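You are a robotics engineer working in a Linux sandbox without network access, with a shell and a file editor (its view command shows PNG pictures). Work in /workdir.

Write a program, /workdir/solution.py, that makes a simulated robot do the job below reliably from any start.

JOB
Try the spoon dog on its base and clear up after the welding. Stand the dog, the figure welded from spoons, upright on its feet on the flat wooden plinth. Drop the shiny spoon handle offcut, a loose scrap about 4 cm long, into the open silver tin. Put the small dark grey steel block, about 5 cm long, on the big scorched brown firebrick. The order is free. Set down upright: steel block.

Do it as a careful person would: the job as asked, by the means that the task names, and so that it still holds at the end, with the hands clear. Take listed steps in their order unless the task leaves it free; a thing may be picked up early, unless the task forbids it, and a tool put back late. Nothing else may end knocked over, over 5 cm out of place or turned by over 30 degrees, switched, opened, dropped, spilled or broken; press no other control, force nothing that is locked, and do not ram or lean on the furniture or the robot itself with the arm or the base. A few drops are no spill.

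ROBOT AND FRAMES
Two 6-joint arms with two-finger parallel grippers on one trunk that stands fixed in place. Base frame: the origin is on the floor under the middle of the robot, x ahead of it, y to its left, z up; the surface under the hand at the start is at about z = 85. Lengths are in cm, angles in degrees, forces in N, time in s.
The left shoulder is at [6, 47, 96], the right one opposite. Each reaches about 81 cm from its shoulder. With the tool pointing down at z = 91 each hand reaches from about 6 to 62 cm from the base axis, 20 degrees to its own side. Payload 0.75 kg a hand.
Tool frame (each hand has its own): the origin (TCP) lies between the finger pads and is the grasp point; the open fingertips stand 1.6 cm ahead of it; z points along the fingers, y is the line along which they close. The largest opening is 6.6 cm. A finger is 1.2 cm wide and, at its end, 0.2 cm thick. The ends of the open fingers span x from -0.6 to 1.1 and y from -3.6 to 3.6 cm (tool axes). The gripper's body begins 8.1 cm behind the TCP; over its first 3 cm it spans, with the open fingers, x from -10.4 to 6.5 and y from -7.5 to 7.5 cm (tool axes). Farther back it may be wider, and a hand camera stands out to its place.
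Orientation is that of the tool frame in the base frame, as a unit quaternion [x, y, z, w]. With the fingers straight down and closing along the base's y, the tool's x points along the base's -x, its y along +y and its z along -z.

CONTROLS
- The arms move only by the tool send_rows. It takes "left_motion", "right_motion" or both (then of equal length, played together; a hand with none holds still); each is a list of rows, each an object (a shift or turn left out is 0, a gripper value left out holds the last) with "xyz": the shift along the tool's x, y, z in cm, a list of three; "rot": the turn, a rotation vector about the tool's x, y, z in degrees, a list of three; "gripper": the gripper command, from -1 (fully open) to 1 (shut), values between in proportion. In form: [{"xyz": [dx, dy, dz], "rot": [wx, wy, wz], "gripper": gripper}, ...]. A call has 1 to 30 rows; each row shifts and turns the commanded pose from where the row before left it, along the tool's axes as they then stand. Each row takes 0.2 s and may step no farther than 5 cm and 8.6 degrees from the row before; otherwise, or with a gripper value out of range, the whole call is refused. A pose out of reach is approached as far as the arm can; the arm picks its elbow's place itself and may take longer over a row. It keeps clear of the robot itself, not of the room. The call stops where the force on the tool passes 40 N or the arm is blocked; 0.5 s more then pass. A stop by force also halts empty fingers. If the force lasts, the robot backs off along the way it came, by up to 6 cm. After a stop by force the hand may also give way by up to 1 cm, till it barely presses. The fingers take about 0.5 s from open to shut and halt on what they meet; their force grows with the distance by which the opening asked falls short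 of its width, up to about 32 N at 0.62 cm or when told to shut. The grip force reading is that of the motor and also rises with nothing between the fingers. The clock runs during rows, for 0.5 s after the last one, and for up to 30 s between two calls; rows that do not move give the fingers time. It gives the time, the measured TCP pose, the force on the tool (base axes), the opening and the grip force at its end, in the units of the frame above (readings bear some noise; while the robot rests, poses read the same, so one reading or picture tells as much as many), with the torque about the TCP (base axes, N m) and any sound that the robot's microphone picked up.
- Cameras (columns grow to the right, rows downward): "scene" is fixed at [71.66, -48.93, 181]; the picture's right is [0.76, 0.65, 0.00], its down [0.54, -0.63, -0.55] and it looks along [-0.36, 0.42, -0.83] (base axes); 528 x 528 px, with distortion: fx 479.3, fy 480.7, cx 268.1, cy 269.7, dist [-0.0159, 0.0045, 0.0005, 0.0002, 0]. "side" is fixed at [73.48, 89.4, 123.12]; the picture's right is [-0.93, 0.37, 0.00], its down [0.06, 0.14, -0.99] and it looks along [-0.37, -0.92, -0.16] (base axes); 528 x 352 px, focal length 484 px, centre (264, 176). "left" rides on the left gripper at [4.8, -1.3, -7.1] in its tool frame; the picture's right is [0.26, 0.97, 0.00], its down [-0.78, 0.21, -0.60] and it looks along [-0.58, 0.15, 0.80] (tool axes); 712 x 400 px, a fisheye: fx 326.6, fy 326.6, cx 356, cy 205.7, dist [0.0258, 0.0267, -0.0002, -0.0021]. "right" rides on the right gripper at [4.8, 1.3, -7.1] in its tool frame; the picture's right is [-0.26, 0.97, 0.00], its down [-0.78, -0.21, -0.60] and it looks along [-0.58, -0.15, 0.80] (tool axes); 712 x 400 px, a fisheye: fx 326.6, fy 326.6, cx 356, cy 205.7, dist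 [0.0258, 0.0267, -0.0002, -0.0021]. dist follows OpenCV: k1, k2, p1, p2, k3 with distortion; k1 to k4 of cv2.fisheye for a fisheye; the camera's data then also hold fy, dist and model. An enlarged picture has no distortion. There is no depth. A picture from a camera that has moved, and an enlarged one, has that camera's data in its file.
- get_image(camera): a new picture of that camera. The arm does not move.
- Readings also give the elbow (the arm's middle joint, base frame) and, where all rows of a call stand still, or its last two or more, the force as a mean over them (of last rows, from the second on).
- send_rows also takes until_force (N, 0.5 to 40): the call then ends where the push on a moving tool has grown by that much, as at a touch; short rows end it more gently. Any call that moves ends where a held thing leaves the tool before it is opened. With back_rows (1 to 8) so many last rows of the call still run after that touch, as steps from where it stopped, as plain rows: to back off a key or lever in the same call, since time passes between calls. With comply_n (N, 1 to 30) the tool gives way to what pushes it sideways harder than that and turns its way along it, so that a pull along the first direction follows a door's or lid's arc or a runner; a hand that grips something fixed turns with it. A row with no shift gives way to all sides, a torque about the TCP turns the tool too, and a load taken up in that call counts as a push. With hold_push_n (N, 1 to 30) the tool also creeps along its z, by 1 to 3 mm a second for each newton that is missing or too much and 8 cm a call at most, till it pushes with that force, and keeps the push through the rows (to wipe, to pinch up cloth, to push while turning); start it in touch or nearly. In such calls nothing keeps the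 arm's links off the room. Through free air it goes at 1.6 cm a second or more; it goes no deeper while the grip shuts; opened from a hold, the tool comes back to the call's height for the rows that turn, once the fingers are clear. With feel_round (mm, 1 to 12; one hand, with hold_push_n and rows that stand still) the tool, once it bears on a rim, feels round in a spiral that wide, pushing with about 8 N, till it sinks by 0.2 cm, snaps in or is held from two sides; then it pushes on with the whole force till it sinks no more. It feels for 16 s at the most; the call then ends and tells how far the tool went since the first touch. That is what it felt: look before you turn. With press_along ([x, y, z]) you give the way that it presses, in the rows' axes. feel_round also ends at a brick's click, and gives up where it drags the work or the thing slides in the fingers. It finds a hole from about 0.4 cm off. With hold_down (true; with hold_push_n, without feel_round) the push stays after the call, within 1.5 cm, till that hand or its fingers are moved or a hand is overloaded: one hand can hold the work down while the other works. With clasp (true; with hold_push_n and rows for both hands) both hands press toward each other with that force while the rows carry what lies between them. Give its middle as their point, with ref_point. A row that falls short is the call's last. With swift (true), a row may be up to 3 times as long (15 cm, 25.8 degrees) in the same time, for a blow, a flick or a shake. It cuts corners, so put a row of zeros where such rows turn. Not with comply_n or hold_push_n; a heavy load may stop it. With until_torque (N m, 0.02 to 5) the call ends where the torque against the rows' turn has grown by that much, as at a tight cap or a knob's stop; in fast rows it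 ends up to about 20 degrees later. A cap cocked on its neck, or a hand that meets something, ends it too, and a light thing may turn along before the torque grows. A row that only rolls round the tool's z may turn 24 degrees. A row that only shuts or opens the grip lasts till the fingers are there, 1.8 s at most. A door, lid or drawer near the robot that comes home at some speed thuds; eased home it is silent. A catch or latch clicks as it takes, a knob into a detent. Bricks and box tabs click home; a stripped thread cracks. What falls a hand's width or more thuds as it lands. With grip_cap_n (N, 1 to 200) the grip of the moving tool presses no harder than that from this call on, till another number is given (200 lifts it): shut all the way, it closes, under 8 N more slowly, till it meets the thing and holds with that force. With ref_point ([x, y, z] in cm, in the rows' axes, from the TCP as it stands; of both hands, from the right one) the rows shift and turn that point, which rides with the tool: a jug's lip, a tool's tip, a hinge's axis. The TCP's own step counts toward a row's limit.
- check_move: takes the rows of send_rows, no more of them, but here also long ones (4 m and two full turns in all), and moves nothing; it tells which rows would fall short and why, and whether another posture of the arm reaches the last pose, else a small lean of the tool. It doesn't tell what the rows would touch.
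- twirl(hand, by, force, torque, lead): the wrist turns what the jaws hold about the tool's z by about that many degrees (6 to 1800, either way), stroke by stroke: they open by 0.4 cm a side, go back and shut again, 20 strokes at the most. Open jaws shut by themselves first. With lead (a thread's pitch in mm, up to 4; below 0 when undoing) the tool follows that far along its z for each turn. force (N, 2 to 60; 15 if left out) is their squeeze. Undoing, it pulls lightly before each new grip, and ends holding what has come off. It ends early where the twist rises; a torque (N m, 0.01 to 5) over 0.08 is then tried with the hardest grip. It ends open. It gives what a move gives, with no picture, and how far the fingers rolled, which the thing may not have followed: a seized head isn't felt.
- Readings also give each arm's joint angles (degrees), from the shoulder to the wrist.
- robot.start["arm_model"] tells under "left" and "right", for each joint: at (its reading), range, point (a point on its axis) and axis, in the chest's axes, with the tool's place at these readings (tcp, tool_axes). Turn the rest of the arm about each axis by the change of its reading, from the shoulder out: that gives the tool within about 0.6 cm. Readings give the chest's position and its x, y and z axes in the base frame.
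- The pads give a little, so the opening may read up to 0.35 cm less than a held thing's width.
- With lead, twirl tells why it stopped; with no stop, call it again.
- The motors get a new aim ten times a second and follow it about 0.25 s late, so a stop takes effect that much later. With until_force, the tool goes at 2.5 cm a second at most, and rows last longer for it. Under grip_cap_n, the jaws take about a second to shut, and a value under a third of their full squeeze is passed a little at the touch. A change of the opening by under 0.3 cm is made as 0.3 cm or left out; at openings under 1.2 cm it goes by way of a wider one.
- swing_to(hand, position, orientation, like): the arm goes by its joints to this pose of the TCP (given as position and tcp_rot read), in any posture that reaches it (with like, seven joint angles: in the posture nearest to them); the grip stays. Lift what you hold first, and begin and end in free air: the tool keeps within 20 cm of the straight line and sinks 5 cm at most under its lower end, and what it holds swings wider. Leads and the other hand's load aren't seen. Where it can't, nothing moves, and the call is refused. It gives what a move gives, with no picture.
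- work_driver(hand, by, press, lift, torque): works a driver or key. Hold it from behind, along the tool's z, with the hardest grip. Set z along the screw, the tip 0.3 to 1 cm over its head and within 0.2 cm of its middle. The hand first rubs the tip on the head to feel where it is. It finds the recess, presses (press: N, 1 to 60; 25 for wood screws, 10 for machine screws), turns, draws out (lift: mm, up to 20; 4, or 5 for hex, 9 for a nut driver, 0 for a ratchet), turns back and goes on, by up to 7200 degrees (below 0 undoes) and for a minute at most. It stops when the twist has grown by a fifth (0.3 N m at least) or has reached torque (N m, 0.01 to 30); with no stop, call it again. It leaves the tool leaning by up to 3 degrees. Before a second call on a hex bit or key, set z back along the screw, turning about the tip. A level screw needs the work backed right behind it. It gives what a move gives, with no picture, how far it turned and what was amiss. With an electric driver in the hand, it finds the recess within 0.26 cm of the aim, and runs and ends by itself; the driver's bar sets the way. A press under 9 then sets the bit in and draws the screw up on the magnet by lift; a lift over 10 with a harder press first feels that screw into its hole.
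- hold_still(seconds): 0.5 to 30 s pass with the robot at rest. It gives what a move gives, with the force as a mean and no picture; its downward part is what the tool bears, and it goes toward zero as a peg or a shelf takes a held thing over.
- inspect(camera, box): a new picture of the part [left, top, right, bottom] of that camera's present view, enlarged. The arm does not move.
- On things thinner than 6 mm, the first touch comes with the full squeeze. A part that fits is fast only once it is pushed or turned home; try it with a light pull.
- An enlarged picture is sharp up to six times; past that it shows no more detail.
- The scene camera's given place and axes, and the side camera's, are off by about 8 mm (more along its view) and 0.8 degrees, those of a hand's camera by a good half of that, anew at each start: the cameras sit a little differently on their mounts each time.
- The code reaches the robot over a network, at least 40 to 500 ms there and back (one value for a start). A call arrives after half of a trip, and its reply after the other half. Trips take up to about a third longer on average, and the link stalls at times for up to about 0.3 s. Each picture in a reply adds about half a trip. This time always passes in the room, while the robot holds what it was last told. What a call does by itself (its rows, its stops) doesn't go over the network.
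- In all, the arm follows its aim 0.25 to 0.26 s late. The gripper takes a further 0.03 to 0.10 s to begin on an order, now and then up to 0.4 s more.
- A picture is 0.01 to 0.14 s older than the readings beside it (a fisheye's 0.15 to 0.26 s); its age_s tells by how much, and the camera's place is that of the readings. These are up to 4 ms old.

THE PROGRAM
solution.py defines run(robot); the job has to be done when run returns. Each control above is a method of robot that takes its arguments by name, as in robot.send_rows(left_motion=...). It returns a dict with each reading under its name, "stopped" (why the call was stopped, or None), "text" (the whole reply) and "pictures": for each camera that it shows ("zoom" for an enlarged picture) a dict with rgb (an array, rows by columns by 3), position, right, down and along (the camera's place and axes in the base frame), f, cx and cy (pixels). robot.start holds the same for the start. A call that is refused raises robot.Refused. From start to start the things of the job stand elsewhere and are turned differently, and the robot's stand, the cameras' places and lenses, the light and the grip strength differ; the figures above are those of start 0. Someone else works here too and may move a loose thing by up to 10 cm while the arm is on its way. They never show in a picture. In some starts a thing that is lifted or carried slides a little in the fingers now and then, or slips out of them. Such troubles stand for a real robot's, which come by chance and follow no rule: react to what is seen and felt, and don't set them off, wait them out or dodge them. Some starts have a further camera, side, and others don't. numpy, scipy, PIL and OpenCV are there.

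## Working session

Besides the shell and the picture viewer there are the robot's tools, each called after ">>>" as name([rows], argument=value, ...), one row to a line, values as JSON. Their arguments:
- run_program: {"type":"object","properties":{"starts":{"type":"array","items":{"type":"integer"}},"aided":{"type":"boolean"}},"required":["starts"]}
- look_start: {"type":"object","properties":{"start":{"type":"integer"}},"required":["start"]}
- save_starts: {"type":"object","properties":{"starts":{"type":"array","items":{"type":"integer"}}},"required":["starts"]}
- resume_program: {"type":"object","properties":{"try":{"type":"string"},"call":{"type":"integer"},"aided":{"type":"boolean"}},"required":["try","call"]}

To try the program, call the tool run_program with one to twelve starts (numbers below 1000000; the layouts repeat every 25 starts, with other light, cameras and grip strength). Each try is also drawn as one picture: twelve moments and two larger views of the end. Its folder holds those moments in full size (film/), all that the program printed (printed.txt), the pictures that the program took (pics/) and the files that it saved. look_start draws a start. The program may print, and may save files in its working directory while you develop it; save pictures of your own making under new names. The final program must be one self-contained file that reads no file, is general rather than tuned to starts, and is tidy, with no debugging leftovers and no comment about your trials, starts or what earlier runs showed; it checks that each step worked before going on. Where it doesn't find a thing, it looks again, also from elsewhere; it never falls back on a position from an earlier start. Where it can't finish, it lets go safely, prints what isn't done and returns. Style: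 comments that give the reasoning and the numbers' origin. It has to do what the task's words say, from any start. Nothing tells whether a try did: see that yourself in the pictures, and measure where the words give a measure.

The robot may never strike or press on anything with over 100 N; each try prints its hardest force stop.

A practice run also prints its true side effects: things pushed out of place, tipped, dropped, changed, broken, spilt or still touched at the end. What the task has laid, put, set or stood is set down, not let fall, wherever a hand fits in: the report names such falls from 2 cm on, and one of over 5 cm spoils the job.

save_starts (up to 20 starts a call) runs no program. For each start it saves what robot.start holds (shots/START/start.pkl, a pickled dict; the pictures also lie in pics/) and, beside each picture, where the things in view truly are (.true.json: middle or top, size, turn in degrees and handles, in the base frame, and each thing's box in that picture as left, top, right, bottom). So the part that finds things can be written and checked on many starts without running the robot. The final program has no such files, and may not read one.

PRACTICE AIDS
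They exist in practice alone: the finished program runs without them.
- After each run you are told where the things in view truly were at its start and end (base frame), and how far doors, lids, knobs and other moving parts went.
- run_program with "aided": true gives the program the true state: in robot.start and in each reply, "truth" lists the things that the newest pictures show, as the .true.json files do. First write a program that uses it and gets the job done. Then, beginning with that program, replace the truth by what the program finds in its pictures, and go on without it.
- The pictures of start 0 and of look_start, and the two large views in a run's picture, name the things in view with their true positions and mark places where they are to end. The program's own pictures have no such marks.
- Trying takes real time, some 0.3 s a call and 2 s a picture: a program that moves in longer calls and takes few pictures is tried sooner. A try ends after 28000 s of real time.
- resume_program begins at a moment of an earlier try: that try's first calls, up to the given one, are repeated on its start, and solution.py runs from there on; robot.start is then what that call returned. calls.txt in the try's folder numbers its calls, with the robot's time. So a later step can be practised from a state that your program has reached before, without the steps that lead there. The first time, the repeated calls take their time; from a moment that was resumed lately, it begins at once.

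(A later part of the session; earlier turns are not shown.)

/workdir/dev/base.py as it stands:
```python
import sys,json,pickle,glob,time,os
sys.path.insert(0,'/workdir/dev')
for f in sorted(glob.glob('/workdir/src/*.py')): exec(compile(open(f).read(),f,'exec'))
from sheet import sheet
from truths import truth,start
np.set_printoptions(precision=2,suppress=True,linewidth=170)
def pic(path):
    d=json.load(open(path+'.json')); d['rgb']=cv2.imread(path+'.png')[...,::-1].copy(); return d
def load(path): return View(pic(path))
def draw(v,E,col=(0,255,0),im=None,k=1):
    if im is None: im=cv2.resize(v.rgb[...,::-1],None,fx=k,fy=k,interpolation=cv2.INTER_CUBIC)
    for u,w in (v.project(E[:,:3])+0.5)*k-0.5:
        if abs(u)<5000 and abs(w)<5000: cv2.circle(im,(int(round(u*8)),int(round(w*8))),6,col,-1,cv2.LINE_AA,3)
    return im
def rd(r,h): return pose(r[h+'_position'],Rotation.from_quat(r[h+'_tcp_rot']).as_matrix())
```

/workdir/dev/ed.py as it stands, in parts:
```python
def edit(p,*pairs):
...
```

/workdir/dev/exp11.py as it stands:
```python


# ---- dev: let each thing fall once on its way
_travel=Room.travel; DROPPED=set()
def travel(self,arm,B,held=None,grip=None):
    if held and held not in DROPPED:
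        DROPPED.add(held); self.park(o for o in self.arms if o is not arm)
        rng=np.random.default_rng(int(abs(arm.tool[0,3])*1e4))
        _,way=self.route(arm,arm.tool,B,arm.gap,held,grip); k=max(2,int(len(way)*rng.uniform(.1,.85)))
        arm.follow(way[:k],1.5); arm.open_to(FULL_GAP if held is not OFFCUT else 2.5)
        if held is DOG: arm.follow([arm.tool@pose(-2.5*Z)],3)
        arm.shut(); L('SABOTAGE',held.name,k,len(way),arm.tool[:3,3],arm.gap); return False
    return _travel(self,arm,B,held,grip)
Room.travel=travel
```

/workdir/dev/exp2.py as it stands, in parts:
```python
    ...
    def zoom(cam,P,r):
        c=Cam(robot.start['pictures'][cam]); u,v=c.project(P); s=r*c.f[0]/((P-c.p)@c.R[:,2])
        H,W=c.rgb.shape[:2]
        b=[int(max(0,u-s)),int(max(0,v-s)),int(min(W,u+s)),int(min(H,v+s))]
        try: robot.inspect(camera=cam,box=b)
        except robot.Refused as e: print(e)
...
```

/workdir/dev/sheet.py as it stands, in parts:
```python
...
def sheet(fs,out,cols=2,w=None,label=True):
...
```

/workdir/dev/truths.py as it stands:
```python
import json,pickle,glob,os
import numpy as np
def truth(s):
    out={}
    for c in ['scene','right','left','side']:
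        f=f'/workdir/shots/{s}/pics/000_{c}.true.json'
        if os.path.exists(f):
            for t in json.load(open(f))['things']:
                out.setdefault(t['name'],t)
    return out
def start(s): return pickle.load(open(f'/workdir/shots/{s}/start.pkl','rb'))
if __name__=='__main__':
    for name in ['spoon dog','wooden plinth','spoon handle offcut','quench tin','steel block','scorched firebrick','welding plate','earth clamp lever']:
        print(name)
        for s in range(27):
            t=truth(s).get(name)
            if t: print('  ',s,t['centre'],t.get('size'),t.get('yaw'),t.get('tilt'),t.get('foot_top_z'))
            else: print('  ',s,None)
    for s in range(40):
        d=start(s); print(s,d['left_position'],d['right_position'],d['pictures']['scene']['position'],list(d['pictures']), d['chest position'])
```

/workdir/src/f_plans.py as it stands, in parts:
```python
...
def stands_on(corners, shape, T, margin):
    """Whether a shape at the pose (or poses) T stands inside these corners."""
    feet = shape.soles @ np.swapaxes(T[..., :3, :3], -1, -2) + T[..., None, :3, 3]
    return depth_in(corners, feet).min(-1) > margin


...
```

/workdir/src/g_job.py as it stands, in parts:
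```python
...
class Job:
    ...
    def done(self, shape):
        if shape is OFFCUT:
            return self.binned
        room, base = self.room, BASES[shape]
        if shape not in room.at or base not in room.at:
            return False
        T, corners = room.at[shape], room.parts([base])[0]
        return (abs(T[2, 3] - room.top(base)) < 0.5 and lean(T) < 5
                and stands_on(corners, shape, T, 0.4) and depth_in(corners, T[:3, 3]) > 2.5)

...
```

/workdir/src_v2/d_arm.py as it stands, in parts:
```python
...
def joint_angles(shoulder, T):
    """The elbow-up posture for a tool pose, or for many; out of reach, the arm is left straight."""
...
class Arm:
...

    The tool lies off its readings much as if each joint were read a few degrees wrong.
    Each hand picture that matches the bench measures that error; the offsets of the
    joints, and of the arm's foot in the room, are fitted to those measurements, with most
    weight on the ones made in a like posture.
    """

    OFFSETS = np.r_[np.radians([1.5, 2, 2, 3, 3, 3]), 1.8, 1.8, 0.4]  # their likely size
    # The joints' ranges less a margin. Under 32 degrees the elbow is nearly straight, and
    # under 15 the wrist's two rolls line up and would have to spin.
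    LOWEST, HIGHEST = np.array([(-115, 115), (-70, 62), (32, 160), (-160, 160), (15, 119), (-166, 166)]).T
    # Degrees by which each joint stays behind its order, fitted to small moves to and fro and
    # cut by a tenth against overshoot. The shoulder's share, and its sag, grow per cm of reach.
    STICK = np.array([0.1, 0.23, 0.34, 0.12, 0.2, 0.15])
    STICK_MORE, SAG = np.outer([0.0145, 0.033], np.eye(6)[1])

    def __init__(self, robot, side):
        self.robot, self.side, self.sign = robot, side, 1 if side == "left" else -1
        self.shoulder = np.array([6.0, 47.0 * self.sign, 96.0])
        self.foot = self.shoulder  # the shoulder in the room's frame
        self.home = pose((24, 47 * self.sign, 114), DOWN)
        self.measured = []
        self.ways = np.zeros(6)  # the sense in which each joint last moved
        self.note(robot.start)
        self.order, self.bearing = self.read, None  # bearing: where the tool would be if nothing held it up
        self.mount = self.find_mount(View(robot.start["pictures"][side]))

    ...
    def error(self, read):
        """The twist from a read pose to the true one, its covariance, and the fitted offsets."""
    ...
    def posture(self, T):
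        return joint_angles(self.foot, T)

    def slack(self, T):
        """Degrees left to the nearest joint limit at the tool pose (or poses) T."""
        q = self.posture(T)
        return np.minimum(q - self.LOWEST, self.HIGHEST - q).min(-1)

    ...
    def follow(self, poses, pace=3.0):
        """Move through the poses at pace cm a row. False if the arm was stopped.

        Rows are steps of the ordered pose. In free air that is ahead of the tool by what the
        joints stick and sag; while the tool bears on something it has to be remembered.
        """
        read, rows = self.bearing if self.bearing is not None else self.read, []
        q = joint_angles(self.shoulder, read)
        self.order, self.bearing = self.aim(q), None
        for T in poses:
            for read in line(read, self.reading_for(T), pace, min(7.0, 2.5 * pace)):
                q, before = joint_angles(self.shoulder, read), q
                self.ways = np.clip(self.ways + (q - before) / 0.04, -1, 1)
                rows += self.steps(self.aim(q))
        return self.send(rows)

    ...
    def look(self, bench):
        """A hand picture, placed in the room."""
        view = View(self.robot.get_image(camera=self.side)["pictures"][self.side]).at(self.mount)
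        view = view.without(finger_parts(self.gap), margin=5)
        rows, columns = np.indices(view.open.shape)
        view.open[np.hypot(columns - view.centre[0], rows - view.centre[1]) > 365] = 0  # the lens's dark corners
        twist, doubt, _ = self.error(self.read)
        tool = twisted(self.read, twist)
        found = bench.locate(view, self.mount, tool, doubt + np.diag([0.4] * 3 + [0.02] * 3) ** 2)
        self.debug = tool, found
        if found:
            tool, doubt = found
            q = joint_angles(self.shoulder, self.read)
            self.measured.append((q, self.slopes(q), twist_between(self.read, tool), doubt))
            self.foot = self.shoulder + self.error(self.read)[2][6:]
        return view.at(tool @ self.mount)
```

```bash
cd /workdir && cat dev/ed.py && python3 - <<'E'
import sys; sys.path.insert(0,'dev')
from ed import edit
edit('src/d_arm.py',
 ("""        self.foot = self.shoulder  # the shoulder in the room's frame
""","""        self.foot, self.bias = self.shoulder, np.zeros(6)  # the shoulder in the room's frame; the joints' offsets
"""),
 ("""        q = self.posture(T)
        return np.minimum(q - self.LOWEST""","""        q = self.posture(T) - self.bias
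        return np.minimum(q - self.LOWEST"""),
 ("""                q, before = joint_angles(self.shoulder, read), q
""","""                q, before = joint_angles(self.shoulder, read).clip(self.LOWEST - 6, self.HIGHEST + 6), q
"""),
 ("""            self.foot = self.shoulder + self.error(self.read)[2][6:]
""","""            offsets = self.error(self.read)[2]
            self.foot, self.bias = self.shoulder + offsets[6:], np.degrees(offsets[:6])
"""),
 ("The joints' ranges less a margin.","The joints' ranges less 7 degrees or more."))
edit('src/g_job.py',("stands_on(corners, shape, T, 0.4)","stands_on(corners, shape, T, 0.1)"))
E
./build.sh dev/log.py dev/exp11.py
```

```text
def edit(p,*pairs):
    p='/workdir/'+p; s=open(p).read()
    for a,b in pairs:
        if isinstance(a,tuple):
            i=s.index(a[0]); j=s.index(a[1],i) if a[1] else len(s); s=s[:i]+b+s[j:]
        else:
            assert s.count(a)==1,(p,a,s.count(a)); s=s.replace(a,b)
    open(p,'w').write(s)
```

>>> run_program(starts=[0,1,7,8], aided=true)

```text
start 0: the program ran to its end; ended at 429 s after 173 calls; force stops 0; side effects: none; picture: runs/028_start0/film.png
truly, at the start (base frame, cm): spoon dog middle [43.6, -12.2, 96.2], turned -152.0 degrees; wooden plinth middle [40.0, -33.6, 88.2], turned -172.0 degrees; spoon handle offcut middle [30.4, 9.5, 87.5], turned -112.0 degrees; quench tin middle [72.0, -18.6, 90.7], turned 3.0 degrees; steel block middle [25.6, -5.9, 88.2], turned -11.0 degrees; scorched firebrick middle [41.9, 6.8, 88.5], turned -90.0 degrees; bent spoon leg middle [32.9, 36.7, 91.1], turned -80.0 degrees; welding plate middle [38.8, -15.3, 86.0], turned -90.0 degrees; teaspoon middle [31.5, 51.0, 85.4], turned -90.0 degrees; teaspoon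 middle [39.9, 48.5, 85.4], turned -93.0 degrees; bent spoon leg middle [37.6, 29.5, 91.1], turned -110.0 degrees; teaspoon middle [44.6, 48.0, 85.4], turned -86.0 degrees; spoon handle middle [34.1, 62.5, 85.4], turned to 0.0 degrees (shut 0.0, open 90.0); spoon handle middle [39.2, 61.5, 85.4], turned to 0.0 degrees (shut 0.0, open 90.0); spoon handle middle [44.8, 61.5, 85.4], turned to 0.0 degrees (shut 0.0, open 90.0); earth clamp lever middle [26.3, 20.0, 89.8], turned to -1.0 degrees (shut 0.0, open 22.0)
truly, at the end (base frame, cm): spoon dog middle [41.0, -33.0, 98.7], turned -173.0 degrees; wooden plinth middle [40.0, -33.6, 88.2], turned -172.0 degrees; spoon handle offcut middle [35.3, 6.9, 90.5], turned 7.0 degrees; quench tin middle [72.0, -18.6, 90.7], turned 3.0 degrees; steel block middle [43.8, 7.3, 91.1], turned 12.0 degrees; scorched firebrick middle [41.9, 6.8, 88.5], turned -90.0 degrees; teaspoon middle [31.5, 51.0, 85.4], turned -90.0 degrees; bent spoon leg middle [32.9, 36.7, 91.1], turned -80.0 degrees; teaspoon middle [39.9, 48.5, 85.4], turned -93.0 degrees; spoon handle middle [34.1, 62.5, 85.4], turned to 0.0 degrees (shut 0.0, open 90.0); spoon handle middle [39.2, 61.5, 85.4], turned to 0.0 degrees (shut 0.0, open 90.0); bent spoon leg middle [37.6, 29.5, 91.1], turned -110.0 degrees; teaspoon middle [44.6, 48.0, 85.4], turned -86.0 degrees; spoon handle middle [44.8, 61.5, 85.4], turned to 0.0 degrees (shut 0.0, open 90.0); earth clamp lever middle [26.3, 20.0, 89.8], turned to -1.0 degrees (shut 0.0, open 22.0); tablespoon middle [34.0, 73.4, 85.5], turned -89.0 degrees
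truly, parts that move: spoon handle turns from 0 (shut) to 90 (open) degrees: 0 at the start, 0 to 0 on the way, 0 at the end; spoon handle turns from 0 (shut) to 90 (open) degrees: 0 at the start, 0 to 0 on the way, 0 at the end; spoon handle turns from 0 (shut) to 90 (open) degrees: 0 at the start, 0 to 0 on the way, 0 at the end; earth clamp lever turns from 0 (shut) to 22 (open) degrees: -1 at the start, -1 to -1 on the way, -1 at the end; lamp head turns from 0 (shut) to 60 (open) degrees: 0 at the start, 0 to 0 on the way, 0 at the end; lamp arm turns from 0 (shut) to 35 (open) degrees: 0 at the start, 0 to 0 on the way, 0 at the end; top bench drawer slides from 0 (shut) to 380 (open) mm: 0 at the start, 0 to 0 on the way, 0 at the end; spoon handle turns from 0 (shut) to 90 (open) degrees: 0 at the start, 0 to 0 on the way, 0 at the end
the steel block is not where it should be
the offcut is not where it should be
no hand can take the offcut to the tin
the offcut is not where it was
the spoon dog is not where it should be
no hand can take the offcut to the tin
spoon dog to the plinth: done
steel block to the firebrick: done
offcut to the tin: NOT done

start 1: the program ran to its end; ended at 1213 s after 344 calls; force stops 1, the hardest at 42 N; side effects: spoon dog was dropped, not set down; picture: runs/028_start1/film.png
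truly, at the start (base frame, cm): spoon dog middle [48.6, 12.8, 96.2], turned -152.0 degrees; wooden plinth middle [43.1, -11.9, 88.2], turned 17.0 degrees; spoon handle offcut middle [35.4, 34.5, 87.5], turned -112.0 degrees; quench tin middle [72.6, 13.8, 90.7], turned -92.0 degrees; steel block middle [31.3, 9.8, 88.2], turned 129.0 degrees; scorched firebrick middle [46.9, 31.8, 88.5], turned -90.0 degrees; lamp arm middle [56.0, -55.4, 120.1], turned to 0.0 degrees (shut 0.0, open 35.0); earth clamp lever middle [31.3, 45.0, 89.8], turned to -1.0 degrees (shut 0.0, open 22.0); lamp head middle [28.8, -41.7, 149.3], turned to 0.0 degrees (shut 0.0, open 60.0); earth clamp middle [31.3, 44.6, 86.2], turned -90.0 degrees; welding plate middle [43.8, 9.7, 86.0], turned -90.0 degrees; bent spoon leg middle [42.6, 54.5, 91.1], turned -110.0 degrees; lamp button middle [53.6, -56.2, 86.6], slid to -0.0 (shut 0.0, open 0.4); bent spoon leg middle [37.9, 61.7, 91.1], turned -80.0 degrees; pliers middle [54.8, 51.1, 85.8], turned 90.0 degrees
truly, at the end (base frame, cm): spoon dog middle [28.8, 9.1, 88.4], turned -86.0 degrees; wooden plinth middle [43.1, -11.9, 88.2], turned 17.0 degrees; spoon handle offcut middle [67.1, 30.8, 85.5], turned 163.0 degrees; quench tin middle [72.6, 13.8, 90.7], turned -92.0 degrees; steel block middle [48.8, 32.5, 91.1], turned 165.0 degrees; scorched firebrick middle [46.9, 31.8, 88.5], turned -90.0 degrees; earth clamp lever middle [31.3, 44.9, 89.8], turned to -1.0 degrees (shut 0.0, open 22.0); earth clamp middle [31.3, 44.5, 86.2], turned -90.0 degrees; bent spoon leg middle [42.6, 54.5, 91.1], turned -110.0 degrees; bent spoon leg middle [37.9, 61.7, 91.1], turned -80.0 degrees; lamp arm middle [56.0, -55.4, 120.1], turned to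 0.0 degrees (shut 0.0, open 35.0); lamp head middle [28.8, -41.7, 149.3], turned to 0.0 degrees (shut 0.0, open 60.0); pliers middle [54.8, 51.1, 85.8], turned 90.0 degrees; lamp button middle [53.6, -56.2, 86.6], slid to -0.0 (shut 0.0, open 0.4); teaspoon middle [36.5, 76.0, 85.4], turned -90.0 degrees; teaspoon middle [44.9, 73.5, 85.4], turned -93.0 degrees
truly, parts that move: lamp arm turns from 0 (shut) to 35 (open) degrees: 0 at the start, 0 to 0 on the way, 0 at the end; earth clamp lever turns from 0 (shut) to 22 (open) degrees: -1 at the start, -1.1 to -1 on the way, -1 at the end; lamp head turns from 0 (shut) to 60 (open) degrees: 0 at the start, 0 to 0 on the way, 0 at the end; lamp button slides from 0 (shut) to 4 (open) mm: -0 at the start, -0 to -0 on the way, -0 at the end; tape hook slides from 0 (shut) to 70 (open) mm: -0 at the start, -0 to -0 on the way, -0 at the end
the spoon dog is not where it should be
the spoon dog is nowhere to be seen
the offcut is not where it should be
no hand can take the offcut to the tin
the steel block is not where it should be
the steel block is not where it should be
the steel block is not where it should be
the steel block is not where it should be
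the steel block is not where it should be
the hand was stopped near the steel block
the steel block is not where it should be
the steel block is not where it should be
the steel block is not where it was
the steel block is not where it was
no hand can take the offcut to the tin
the spoon dog is nowhere to be seen
spoon dog to the plinth: NOT done
steel block to the firebrick: done
offcut to the tin: NOT done

start 7: the program ran to its end; ended at 436 s after 178 calls; force stops 0; side effects: spoon dog was dropped, not set down; spoon dog was let fall 5 cm into its place; picture: runs/028_start7/film.png
truly, at the start (base frame, cm): spoon dog middle [48.6, 7.8, 96.2], turned -152.0 degrees; wooden plinth middle [47.0, -11.1, 88.2], turned -179.0 degrees; spoon handle offcut middle [35.4, 29.5, 87.5], turned -112.0 degrees; quench tin middle [69.9, 15.4, 90.7], turned 94.0 degrees; steel block middle [30.5, 5.1, 88.2], turned -173.0 degrees; scorched firebrick middle [46.9, 26.8, 88.5], turned -90.0 degrees; lamp arm middle [56.0, -60.4, 120.1], turned to 0.0 degrees (shut 0.0, open 35.0); earth clamp lever middle [31.3, 40.0, 89.8], turned to -1.0 degrees (shut 0.0, open 22.0); lamp head middle [28.8, -46.7, 149.3], turned to 0.0 degrees (shut 0.0, open 60.0); earth clamp middle [31.3, 39.6, 86.2], turned -90.0 degrees; welding plate middle [43.8, 4.7, 86.0], turned -90.0 degrees; bent spoon leg middle [42.6, 49.5, 91.1], turned -110.0 degrees; lamp button middle [53.6, -61.2, 86.6], slid to -0.0 (shut 0.0, open 0.4); bent spoon leg middle [37.9, 56.7, 91.1], turned -80.0 degrees
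truly, at the end (base frame, cm): spoon dog middle [61.7, -3.9, 90.5], turned -56.0 degrees; wooden plinth middle [47.0, -11.1, 88.2], turned -179.0 degrees; spoon handle offcut middle [69.7, 15.3, 85.9], turned -48.0 degrees; quench tin middle [69.9, 15.4, 90.7], turned 94.0 degrees; steel block middle [48.6, 27.4, 91.1], turned -136.0 degrees; scorched firebrick middle [46.9, 26.8, 88.5], turned -90.0 degrees; earth clamp lever middle [31.3, 40.0, 89.8], turned to -1.0 degrees (shut 0.0, open 22.0); bent spoon leg middle [37.9, 56.7, 91.1], turned -80.0 degrees; earth clamp middle [31.3, 39.6, 86.2], turned -90.0 degrees; bent spoon leg middle [42.6, 49.5, 91.1], turned -110.0 degrees; lamp arm middle [56.0, -60.4, 120.1], turned to 0.0 degrees (shut 0.0, open 35.0); lamp head middle [28.8, -46.7, 149.3], turned to 0.0 degrees (shut 0.0, open 60.0); pliers middle [54.8, 46.1, 85.8], turned 90.0 degrees; lamp button middle [53.6, -61.2, 86.6], slid to -0.0 (shut 0.0, open 0.4)
truly, parts that move: lamp arm turns from 0 (shut) to 35 (open) degrees: 0 at the start, 0 to 0 on the way, 0 at the end; earth clamp lever turns from 0 (shut) to 22 (open) degrees: -1 at the start, -1 to -1 on the way, -1 at the end; lamp head turns from 0 (shut) to 60 (open) degrees: 0 at the start, 0 to 0 on the way, 0 at the end; lamp button slides from 0 (shut) to 4 (open) mm: -0 at the start, -0 to -0 on the way, -0 at the end; top bench drawer slides from 0 (shut) to 380 (open) mm: 0 at the start, 0 to 0 on the way, 0 at the end; tape hook slides from 0 (shut) to 70 (open) mm: -0 at the start, -0 to -0 on the way, -0 at the end
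the spoon dog is not where it should be
no hand can take the spoon dog to the plinth
the offcut is not where it should be
the offcut is not where it was
no hand can take the offcut to the tin
the steel block is not where it was
the firebrick is not where it was
the steel block is not where it should be
no hand can take the spoon dog to the plinth
spoon dog to the plinth: NOT done
steel block to the firebrick: done
offcut to the tin: done

start 8: the program ran to its end; ended at 392 s after 157 calls; force stops 0; side effects: none; picture: runs/028_start8/film.png
truly, at the start (base frame, cm): spoon dog middle [43.6, -2.2, 96.2], turned -152.0 degrees; wooden plinth middle [41.0, -22.6, 88.2], turned 178.0 degrees; spoon handle offcut middle [30.4, 19.5, 87.5], turned -112.0 degrees; quench tin middle [66.0, -6.9, 90.7], turned -19.0 degrees; steel block middle [25.6, 3.8, 88.2], turned 96.0 degrees; scorched firebrick middle [41.9, 16.8, 88.5], turned -90.0 degrees; earth clamp lever middle [26.3, 30.0, 89.8], turned to -1.0 degrees (shut 0.0, open 22.0); welding plate middle [38.8, -5.3, 86.0], turned -90.0 degrees; earth clamp middle [26.3, 29.6, 86.2], turned -90.0 degrees; bent spoon leg middle [37.6, 39.5, 91.1], turned -110.0 degrees; bent spoon leg middle [32.9, 46.7, 91.1], turned -80.0 degrees; pliers middle [49.8, 36.1, 85.8], turned 90.0 degrees
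truly, at the end (base frame, cm): spoon dog middle [42.2, -20.6, 98.7], turned -169.0 degrees; wooden plinth middle [41.0, -22.6, 88.2], turned 178.0 degrees; spoon handle offcut middle [65.4, -6.5, 85.9], turned 144.0 degrees; quench tin middle [65.9, -6.8, 90.7], turned -19.0 degrees; steel block middle [34.4, 10.3, 88.2], turned 105.0 degrees; scorched firebrick middle [41.9, 16.8, 88.5], turned -90.0 degrees; bent spoon leg middle [32.9, 46.7, 91.1], turned -80.0 degrees; bent spoon leg middle [37.6, 39.5, 91.1], turned -110.0 degrees; earth clamp lever middle [26.3, 30.0, 89.8], turned to -1.0 degrees (shut 0.0, open 22.0); earth clamp middle [26.3, 29.6, 86.2], turned -90.0 degrees; lamp arm middle [51.0, -70.4, 120.1], turned to 0.0 degrees (shut 0.0, open 35.0); lamp head middle [23.8, -56.7, 149.3], turned to 0.0 degrees (shut 0.0, open 60.0); pliers middle [49.8, 36.1, 85.8], turned 90.0 degrees; welding torch middle [54.0, 58.6, 86.4], turned -90.0 degrees
truly, parts that move: earth clamp lever turns from 0 (shut) to 22 (open) degrees: -1 at the start, -1 to -1 on the way, -1 at the end; spoon handle turns from 0 (shut) to 90 (open) degrees: 0 at the start, 0 to 0 on the way, 0 at the end; lamp arm turns from 0 (shut) to 35 (open) degrees: 0 at the start, 0 to 0 on the way, 0 at the end; lamp head turns from 0 (shut) to 60 (open) degrees: 0 at the start, 0 to 0 on the way, 0 at the end; lamp button slides from 0 (shut) to 4 (open) mm: -0 at the start, -0 to -0 on the way, -0 at the end; top bench drawer slides from 0 (shut) to 380 (open) mm: 0 at the start, 0 to 0 on the way, 0 at the end
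the steel block is not where it should be
no hand can take the steel block to the firebrick
the spoon dog is not where it should be
the offcut is not where it should be
no hand can take the steel block to the firebrick
spoon dog to the plinth: done
steel block to the firebrick: NOT done
offcut to the tin: done
```

```bash
cd /workdir; for s in 0 8; do echo "== $s"; sed 's/  */ /g' runs/028_start$s/out.txt | grep -E "PLAN|TROUBLE|STOP|SABO|ORDER|seek|end t|SOUND" | cut -c1-170; done
```

```text
== 0
[8] seek tin True 0.92 2nd 0.32 [ 71.14 -20.25 85. ] 1 | true [ 71.11 -20.25 90.7 ] yaw 3 tilt 0
[8] seek spoon dog True 0.47 2nd 0.2 [ 42.71 -13.98 87. ] 29 | true [ 42.7 -13.89 96.2 ] yaw 28 tilt 0
[8] seek plinth True 0.95 2nd 0.68 [ 39.22 -35.35 86.99] 8 | true [ 39.14 -35.3 88.2 ] yaw -172 tilt 0
[8] seek firebrick True 0.66 2nd 0.46 [40.96 5.04 87. ] 0 | true [40.97 5.1 88.5 ] yaw 0 tilt 0
[13] seek steel block True 0.63 2nd 0.34 [24.85 -7.67 87. ] 79 | true [24.69 -7.62 88.2 ] yaw 79 tilt 0
[13] seek offcut True 0.63 2nd 0.33 [29.62 7.78 87.01] 68 | true [29.47 7.78 87.5 ] yaw 68 tilt 6
[13] ORDER ['steel block', 'offcut', 'spoon dog']
[13] PLAN steel block left az180 roll0 tilt15 cost 2.3 last [42.98 5.55 92.27]
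[17] seek steel block True 0.57 2nd 0.25 [24.84 -7.68 86.99] 79 | true [24.69 -7.62 88.2 ] yaw 79 tilt 0
[20] seek steel block True 0.55 2nd 0.33 [24.84 -7.68 86.99] 79 | true [24.69 -7.62 88.2 ] yaw 79 tilt 0
[24] seek steel block True 0.46 2nd 0.35 [24.82 -7.7 86.98] 79 | true [24.69 -7.62 88.2 ] yaw 79 tilt 0
[28] SABOTAGE steel block 3 11 [28.61 -5.11 91.95] 0.0
[28] TROUBLE the steel block is not where it should be
[39] seek steel block True 0.72 2nd 0.53 [28.61 -4.85 87. ] 81 | true [28.49 -4.82 88.2 ] yaw 81 tilt 0
[39] PLAN steel block left az-0 roll0 tilt-0 cost 1.9 last [42.82 6.09 92.19]
[45] seek steel block True 0.61 2nd 0.47 [28.58 -4.84 87. ] 81 | true [28.49 -4.82 88.2 ] yaw 81 tilt 0
[48] seek steel block True 0.63 2nd 0.46 [28.59 -4.82 87. ] 81 | true [28.49 -4.82 88.2 ] yaw 81 tilt 0
[48] seek offcut True 0.74 2nd 0.16 [29.27 7.02 87. ] 74 | true [29.47 7.78 87.5 ] yaw 68 tilt 6
[53] seek steel block True 0.52 2nd 0.48 [28.59 -4.82 86.99] 81 | true [28.49 -4.82 88.2 ] yaw 81 tilt 0
[66] seek steel block True 0.39 2nd 0.34 [42.93 5.63 89.87] 102 | true [42.87 5.61 91.1 ] yaw 102 tilt 0
[66] PLAN offcut right az-0 roll-9 tilt15 cost 11.3 last [ 70.32 -21.06 100.56]
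[71] seek offcut True 0.62 2nd 0.36 [29.62 7.77 87.02] 68 | true [29.47 7.78 87.5 ] yaw 68 tilt 6
[74] seek offcut True 0.57 2nd 0.34 [29.62 7.75 87.03] 68 | true [29.47 7.78 87.5 ] yaw 68 tilt 6
[77] seek offcut True 0.48 2nd 0.47 [29.61 7.72 87.01] -111 | true [29.47 7.78 87.5 ] yaw 68 tilt 6
[81] SABOTAGE offcut 8 25 [37.69 5.37 98.45] 0.0
[81] TROUBLE the offcut is not where it should be
[92] seek offcut True 0.59 2nd 0.48 [46.51 16.2 85.41] 117 lean 79 | true [34.37 5.19 90.5 ] yaw -173 tilt 167
[92] TROUBLE no hand can take the offcut to the tin
[92] PLAN spoon dog right dir-60 camhead dip3 cost 1.3 last [ 37.94 -34.94 99.36]
[98] seek plinth False 0.31 2nd 0.25 [ 39.32 -35.35 86.98] 8 | true [ 39.14 -35.3 88.2 ] yaw -172 tilt 0
[98] seek spoon dog True 0.51 2nd 0.17 [ 42.72 -13.96 87.02] 29 | true [ 42.7 -13.89 96.2 ] yaw 28 tilt 0
[98] seek offcut True 0.62 2nd 0.59 [46.4 16.87 85.42] 117 lean 79 | true [34.37 5.19 90.5 ] yaw -173 tilt 167
[101] seek spoon dog True 0.5 2nd 0.16 [ 42.71 -13.99 87.03] 29 | true [ 42.7 -13.89 96.2 ] yaw 28 tilt 0
[101] seek offcut True 0.7 2nd 0.58 [47.48 19.18 85.39] 76 lean 78 | true [34.37 5.19 90.5 ] yaw -173 tilt 167
[101] TROUBLE the offcut is not where it was
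[103] PLAN spoon dog right dir-70 camhead dip2 cost 1.5 last [ 38.09 -34.78 99.35]
[107] seek plinth False 0.29 2nd 0.26 [ 39.36 -35.34 87. ] 9 | true [ 39.14 -35.3 88.2 ] yaw -172 tilt 0
[107] seek spoon dog True 0.49 2nd 0.2 [ 42.72 -13.98 87.03] 29 | true [ 42.7 -13.89 96.2 ] yaw 28 tilt 0
[110] seek spoon dog True 0.48 2nd 0.11 [ 42.72 -13.97 87.02] 29 | true [ 42.7 -13.89 96.2 ] yaw 28 tilt 0
[114] seek spoon dog True 0.5 2nd 0.14 [ 42.7 -13.96 87.03] 29 | true [ 42.7 -13.89 96.2 ] yaw 28 tilt 0
[119] SABOTAGE spoon dog 2 10 [ 39.2 -14.21 99.69] 0.0
[121] TROUBLE the spoon dog is not where it should be
[131] seek offcut True 0.6 2nd 0.46 [46.74 25.75 85.38] 62 lean 78 | true [34.37 5.19 90.5 ] yaw -173 tilt 167
[131] seek spoon dog True 0.47 2nd 0.35 [ 42.06 -16.08 87. ] 27 | true [ 42.11 -15.99 96.2 ] yaw 27 tilt 0
[131] PLAN spoon dog right dir-70 camtail dip2 cost 1.6 last [ 38.73 -34.41 99.25]
[135] seek plinth False 0.34 2nd 0.28 [ 39.33 -35.35 87. ] 8 | true [ 39.14 -35.3 88.2 ] yaw -172 tilt 0
[135] seek spoon dog True 0.46 2nd 0.2 [ 42.09 -16.05 87. ] 27 | true [ 42.11 -15.99 96.2 ] yaw 27 tilt 0
[138] seek spoon dog True 0.47 2nd 0.23 [ 42.04 -16.09 87.01] 27 | true [ 42.11 -15.99 96.2 ] yaw 27 tilt 0
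[142] seek spoon dog True 0.46 2nd 0.19 [ 42.06 -16.1 87.03] 27 | true [ 42.11 -15.99 96.2 ] yaw 27 tilt 0
[159] seek spoon dog True 0.61 2nd 0.33 [ 40.07 -34.81 89.51] 7 | true [ 40.14 -34.7 98.7 ] yaw 7 tilt 0
[167] seek spoon dog True 0.62 2nd 0.36 [ 40.12 -34.82 89.51] 7 | true [ 40.14 -34.7 98.7 ] yaw 7 tilt 0
[167] ORDER ['offcut']
[167] TROUBLE no hand can take the offcut to the tin
[173] seek spoon dog True 0.61 2nd 0.36 [ 40.12 -34.82 89.51] 7 | true [ 40.14 -34.7 98.7 ] yaw 7 tilt 0
[173] end t 412.2
== 8
[8] seek tin True 0.92 2nd 0.24 [64.66 -8.81 85. ] -1 | true [64.71 -8.84 90.7 ] yaw -20 tilt 0
[8] seek spoon dog True 0.6 2nd 0.26 [42.38 -3.94 87. ] 28 | true [42.36 -3.91 96.2 ] yaw 27 tilt 0
[8] seek plinth True 0.95 2nd 0.64 [ 39.61 -24.31 86.99] 177 | true [ 39.55 -24.28 88.2 ] yaw 177 tilt 0
[8] seek firebrick True 0.77 2nd 0.52 [40.82 15.09 87. ] 0 | true [40.86 15.11 88.5 ] yaw -1 tilt 0
[13] seek steel block True 0.49 2nd 0.3 [24.62 2.24 86.99] 5 | true [24.42 2.28 88.2 ] yaw -175 tilt 0
[13] seek offcut True 0.58 2nd 0.24 [29.61 17.92 87.02] 68 | true [29.38 17.93 87.5 ] yaw 67 tilt 6
[13] ORDER ['steel block', 'spoon dog', 'offcut']
[13] PLAN steel block left az180 roll0 tilt-15 cost 2.2 last [42.21 15.75 92.06]
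[18] seek steel block True 0.43 2nd 0.22 [24.66 2.24 87. ] 5 | true [24.42 2.28 88.2 ] yaw -175 tilt 0
[21] seek steel block True 0.48 2nd 0.15 [24.66 2.26 87. ] 5 | true [24.42 2.28 88.2 ] yaw -175 tilt 0
[24] seek steel block True 0.54 2nd 0.31 [24.65 2.26 86.99] 5 | true [24.42 2.28 88.2 ] yaw -175 tilt 0
[28] SABOTAGE steel block 6 11 [33. 8.91 94.18] 0.0
[28] TROUBLE the steel block is not where it should be
[40] seek steel block True 0.58 2nd 0.36 [33.43 8.66 87.01] 13 | true [33.29 8.69 88.2 ] yaw -166 tilt 0
[40] TROUBLE no hand can take the steel block to the firebrick
[40] PLAN spoon dog left dir-60 camhead dip3 cost 2.9 last [ 36.87 -22.41 99.35]
[45] seek spoon dog True 0.59 2nd 0.17 [42.42 -3.96 87.02] 28 | true [42.36 -3.91 96.2 ] yaw 27 tilt 0
[45] seek offcut True 0.7 2nd 0.45 [29.35 17.2 87. ] -107 | true [29.38 17.93 87.5 ] yaw 67 tilt 6
[48] seek spoon dog True 0.56 2nd 0.16 [42.45 -3.93 87.05] 28 | true [42.36 -3.91 96.2 ] yaw 27 tilt 0
[51] seek spoon dog True 0.55 2nd 0.14 [42.4 -3.95 87.06] 28 | true [42.36 -3.91 96.2 ] yaw 27 tilt 0
[56] SABOTAGE spoon dog 4 9 [ 37.58 -9.29 100.67] 0.0
[58] TROUBLE the spoon dog is not where it should be
[67] seek spoon dog True 0.47 2nd 0.29 [ 39.87 -11.78 85.99] 75 lean 39 | true [41.54 -6.2 93.1 ] yaw 75 tilt 39
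[67] PLAN spoon dog left dir-70 camhead dip2 cost 3.0 last [ 38.45 -22.34 99.32]
[71] seek spoon dog True 0.51 2nd 0.18 [ 39.86 -11.81 86.12] 75 lean 40 | true [41.54 -6.2 93.1 ] yaw 75 tilt 39
[74] seek spoon dog True 0.47 2nd 0.19 [ 39.86 -11.79 86.05] 75 lean 39 | true [41.54 -6.2 93.1 ] yaw 75 tilt 39
[77] seek spoon dog True 0.44 2nd 0.21 [ 39.85 -11.8 86.11] 75 lean 40 | true [41.54 -6.2 93.1 ] yaw 75 tilt 39
[94] seek spoon dog True 0.6 2nd 0.28 [ 40.75 -22.4 89.49] 10 | true [ 40.77 -22.29 98.7 ] yaw 10 tilt 0
[94] PLAN offcut left az180 roll9 tilt30 cost 10.7 last [ 62.95 -7.68 101.62]
[99] seek offcut True 0.7 2nd 0.49 [29.6 17.92 87.01] 66 | true [29.38 17.93 87.5 ] yaw 67 tilt 6
[102] seek offcut True 0.65 2nd 0.44 [29.58 17.82 87.01] -113 | true [29.38 17.93 87.5 ] yaw 67 tilt 6
[106] seek offcut True 0.43 2nd 0.31 [29.62 17.87 87.01] -115 | true [29.38 17.93 87.5 ] yaw 67 tilt 6
[110] SABOTAGE offcut 3 22 [29.9 18.56 92.17] 0.0
[110] TROUBLE the offcut is not where it should be
[122] seek offcut True 0.62 2nd 0.5 [29.71 18.05 87. ] 64 | true [29.49 18.13 87.5 ] yaw 64 tilt 6
[122] PLAN offcut left az180 roll9 tilt15 cost 10.2 last [ 62.91 -7.77 101.62]
[126] seek offcut True 0.65 2nd 0.47 [29.67 18.01 86.98] 63 | true [29.49 18.13 87.5 ] yaw 64 tilt 6
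[130] seek offcut True 0.63 2nd 0.52 [29.69 18.02 86.98] 63 | true [29.49 18.13 87.5 ] yaw 64 tilt 6
[133] seek offcut True 0.63 2nd 0.51 [29.7 18.04 87. ] 64 | true [29.49 18.13 87.5 ] yaw 64 tilt 6
[139] SOUND ['heard: thud'] []
[151] ORDER ['steel block']
[151] TROUBLE no hand can take the steel block to the firebrick
[157] end t 381.6
```

```bash
cd /workdir && ls runs/028_start0/pics | head -30 | tr '\n' ' '; sed -n '1,12p;82,93p' runs/028_start0/calls.txt | tr '\n' ';'; cat dev/sheet.py
```

```text
000_left.json 000_left.png 000_right.json 000_right.png 000_scene.json 000_scene.png 000_side.json 000_side.png 003_zoom.json 003_zoom.png 004_zoom.json 004_zoom.png 005_zoom.json 005_zoom.png 007_zoom.json 007_zoom.png 008_zoom.json 008_zoom.png 009_zoom.json 009_zoom.png 012_right.json 012_right.png 016_left.json 016_left.png 021_left.json 021_left.png 022_zoom.json 022_zoom.png 024_left.json 024_left.png 1 1.5 s send_rows;2 4.3 s send_rows;3 4.5 s inspect;4 4.9 s inspect;5 5.3 s inspect;6 5.6 s inspect;7 5.9 s inspect;8 6.3 s inspect;9 14.7 s send_rows;10 14.9 s get_image;11 19.0 s send_rows;12 24.0 s send_rows;82 208.4 s send_rows;83 211.4 s send_rows;84 217.3 s send_rows;85 217.6 s inspect;86 217.9 s inspect;87 218.2 s inspect;88 218.6 s inspect;89 219.0 s inspect;90 219.3 s inspect;91 227.8 s send_rows;92 228.0 s get_image;93 239.1 s send_rows;import cv2,numpy as np,glob,sys,os
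def sheet(fs,out,cols=2,w=None,label=True):
    ims=[]
    for f in fs:
        im=cv2.imread(f) if isinstance(f,str) else f.copy()
        if w: im=cv2.resize(im,(w,int(im.shape[0]*w/im.shape[1])),interpolation=cv2.INTER_AREA)
        if label and isinstance(f,str): cv2.putText(im,f.replace('/pics','').replace('runs/','')[-28:-4],(4,16),0,0.5,(0,255,255),1)
        ims.append(im)
    H=max(i.shape[0] for i in ims); W=max(i.shape[1] for i in ims)
    rows=(len(ims)+cols-1)//cols
    S=np.zeros((rows*H,cols*W,3),np.uint8)
    for k,im in enumerate(ims):
        if im.ndim==2: im=np.dstack([im]*3)
        S[k//cols*H:k//cols*H+im.shape[0],k%cols*W:k%cols*W+im.shape[1]]=im
    cv2.imwrite(out,S)
if __name__=='__main__':
    sheet(sys.argv[3:],'/workdir/view/a.png',int(sys.argv[1]),int(sys.argv[2]) or None)
```

```bash
cd /workdir && ls runs/028_start0/pics | grep png | tr '\n' ' ' | cut -c1-900; cat > /tmp/a.py <<'E'
exec(open('/workdir/dev/base.py').read())
import re
fs=sorted(glob.glob('/workdir/runs/028_start0/pics/*zoom.png'))
J=[(f,json.load(open(f[:-4]+'.json'))) for f in fs]
first=J[:6]
print(first[0][1].keys())
out=[]
for f,j in first:
    same=[g for g,k in J if np.allclose(k['along'],j['along'],atol=1e-4) and abs(k['f']-j['f'])<1 and abs(k['cx']-j['cx'])<1 and abs(k['cy']-j['cy'])<1]
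    print([s[-12:-9] for s in same])
    a,b=load(same[0][:-4]),load(same[2][:-4])
    d=cv2.GaussianBlur(b.tone-a.tone,(0,0),1.5); d-=np.median(d,(0,1)); print(np.median(b.tone-a.tone,(0,1)),np.percentile(np.abs(d[...,0]),[50,90,99]))
    out.append(np.clip(np.abs(d[...,0])*255/0.3,0,255).astype(np.uint8))
sheet(out,'/workdir/view/a.png',3,440)
E
python3 /tmp/a.py
```

```text
000_left.png 000_right.png 000_scene.png 000_side.png 003_zoom.png 004_zoom.png 005_zoom.png 007_zoom.png 008_zoom.png 009_zoom.png 012_right.png 016_left.png 021_left.png 022_zoom.png 024_left.png 026_zoom.png 030_left.png 031_zoom.png 042_zoom.png 043_zoom.png 044_zoom.png 045_zoom.png 046_zoom.png 047_zoom.png 050_right.png 057_left.png 058_zoom.png 061_left.png 062_zoom.png 067_left.png 068_zoom.png 072_left.png 073_zoom.png 082_left.png 083_zoom.png 089_right.png 090_zoom.png 093_right.png 094_zoom.png 096_right.png 097_zoom.png 107_zoom.png 108_zoom.png 109_zoom.png 110_zoom.png 111_zoom.png 112_zoom.png 114_left.png 121_right.png 122_zoom.png 124_right.png 125_zoom.png 131_right.png 132_zoom.png 134_right.png 135_zoom.png 139_right.png 140_zoom.png 146_right.png 147_zoom.png 153_zoom.png 154_zoom.png 155_zoom.png 156_zoom.png 157_zoom.png 158_zoom.png 162_right.png 163_zoom.png 16
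dict_keys(['position', 'right', 'down', 'along', 'f', 'cx', 'cy', 'age_s'])
['003', '042', '107', '153', '192', '199']
[0. 0.] [0.   0.02 0.28]
['004', '043', '108', '154', '193', '200']
[-0.04  0.  ] [0.01 0.04 0.41]
['005', '044', '109', '155', '194', '201']
[-0. -0.] [0.   0.01 0.03]
['007', '045', '110', '156', '195', '202']
[-0.  0.] [0.   0.02 0.46]
['008', '046', '111', '157', '196', '203']
[-0.  0.] [0.   0.02 0.04]
['009', '047', '112', '158', '198', '204']
[-0.  0.] [0.   0.01 0.02]
```

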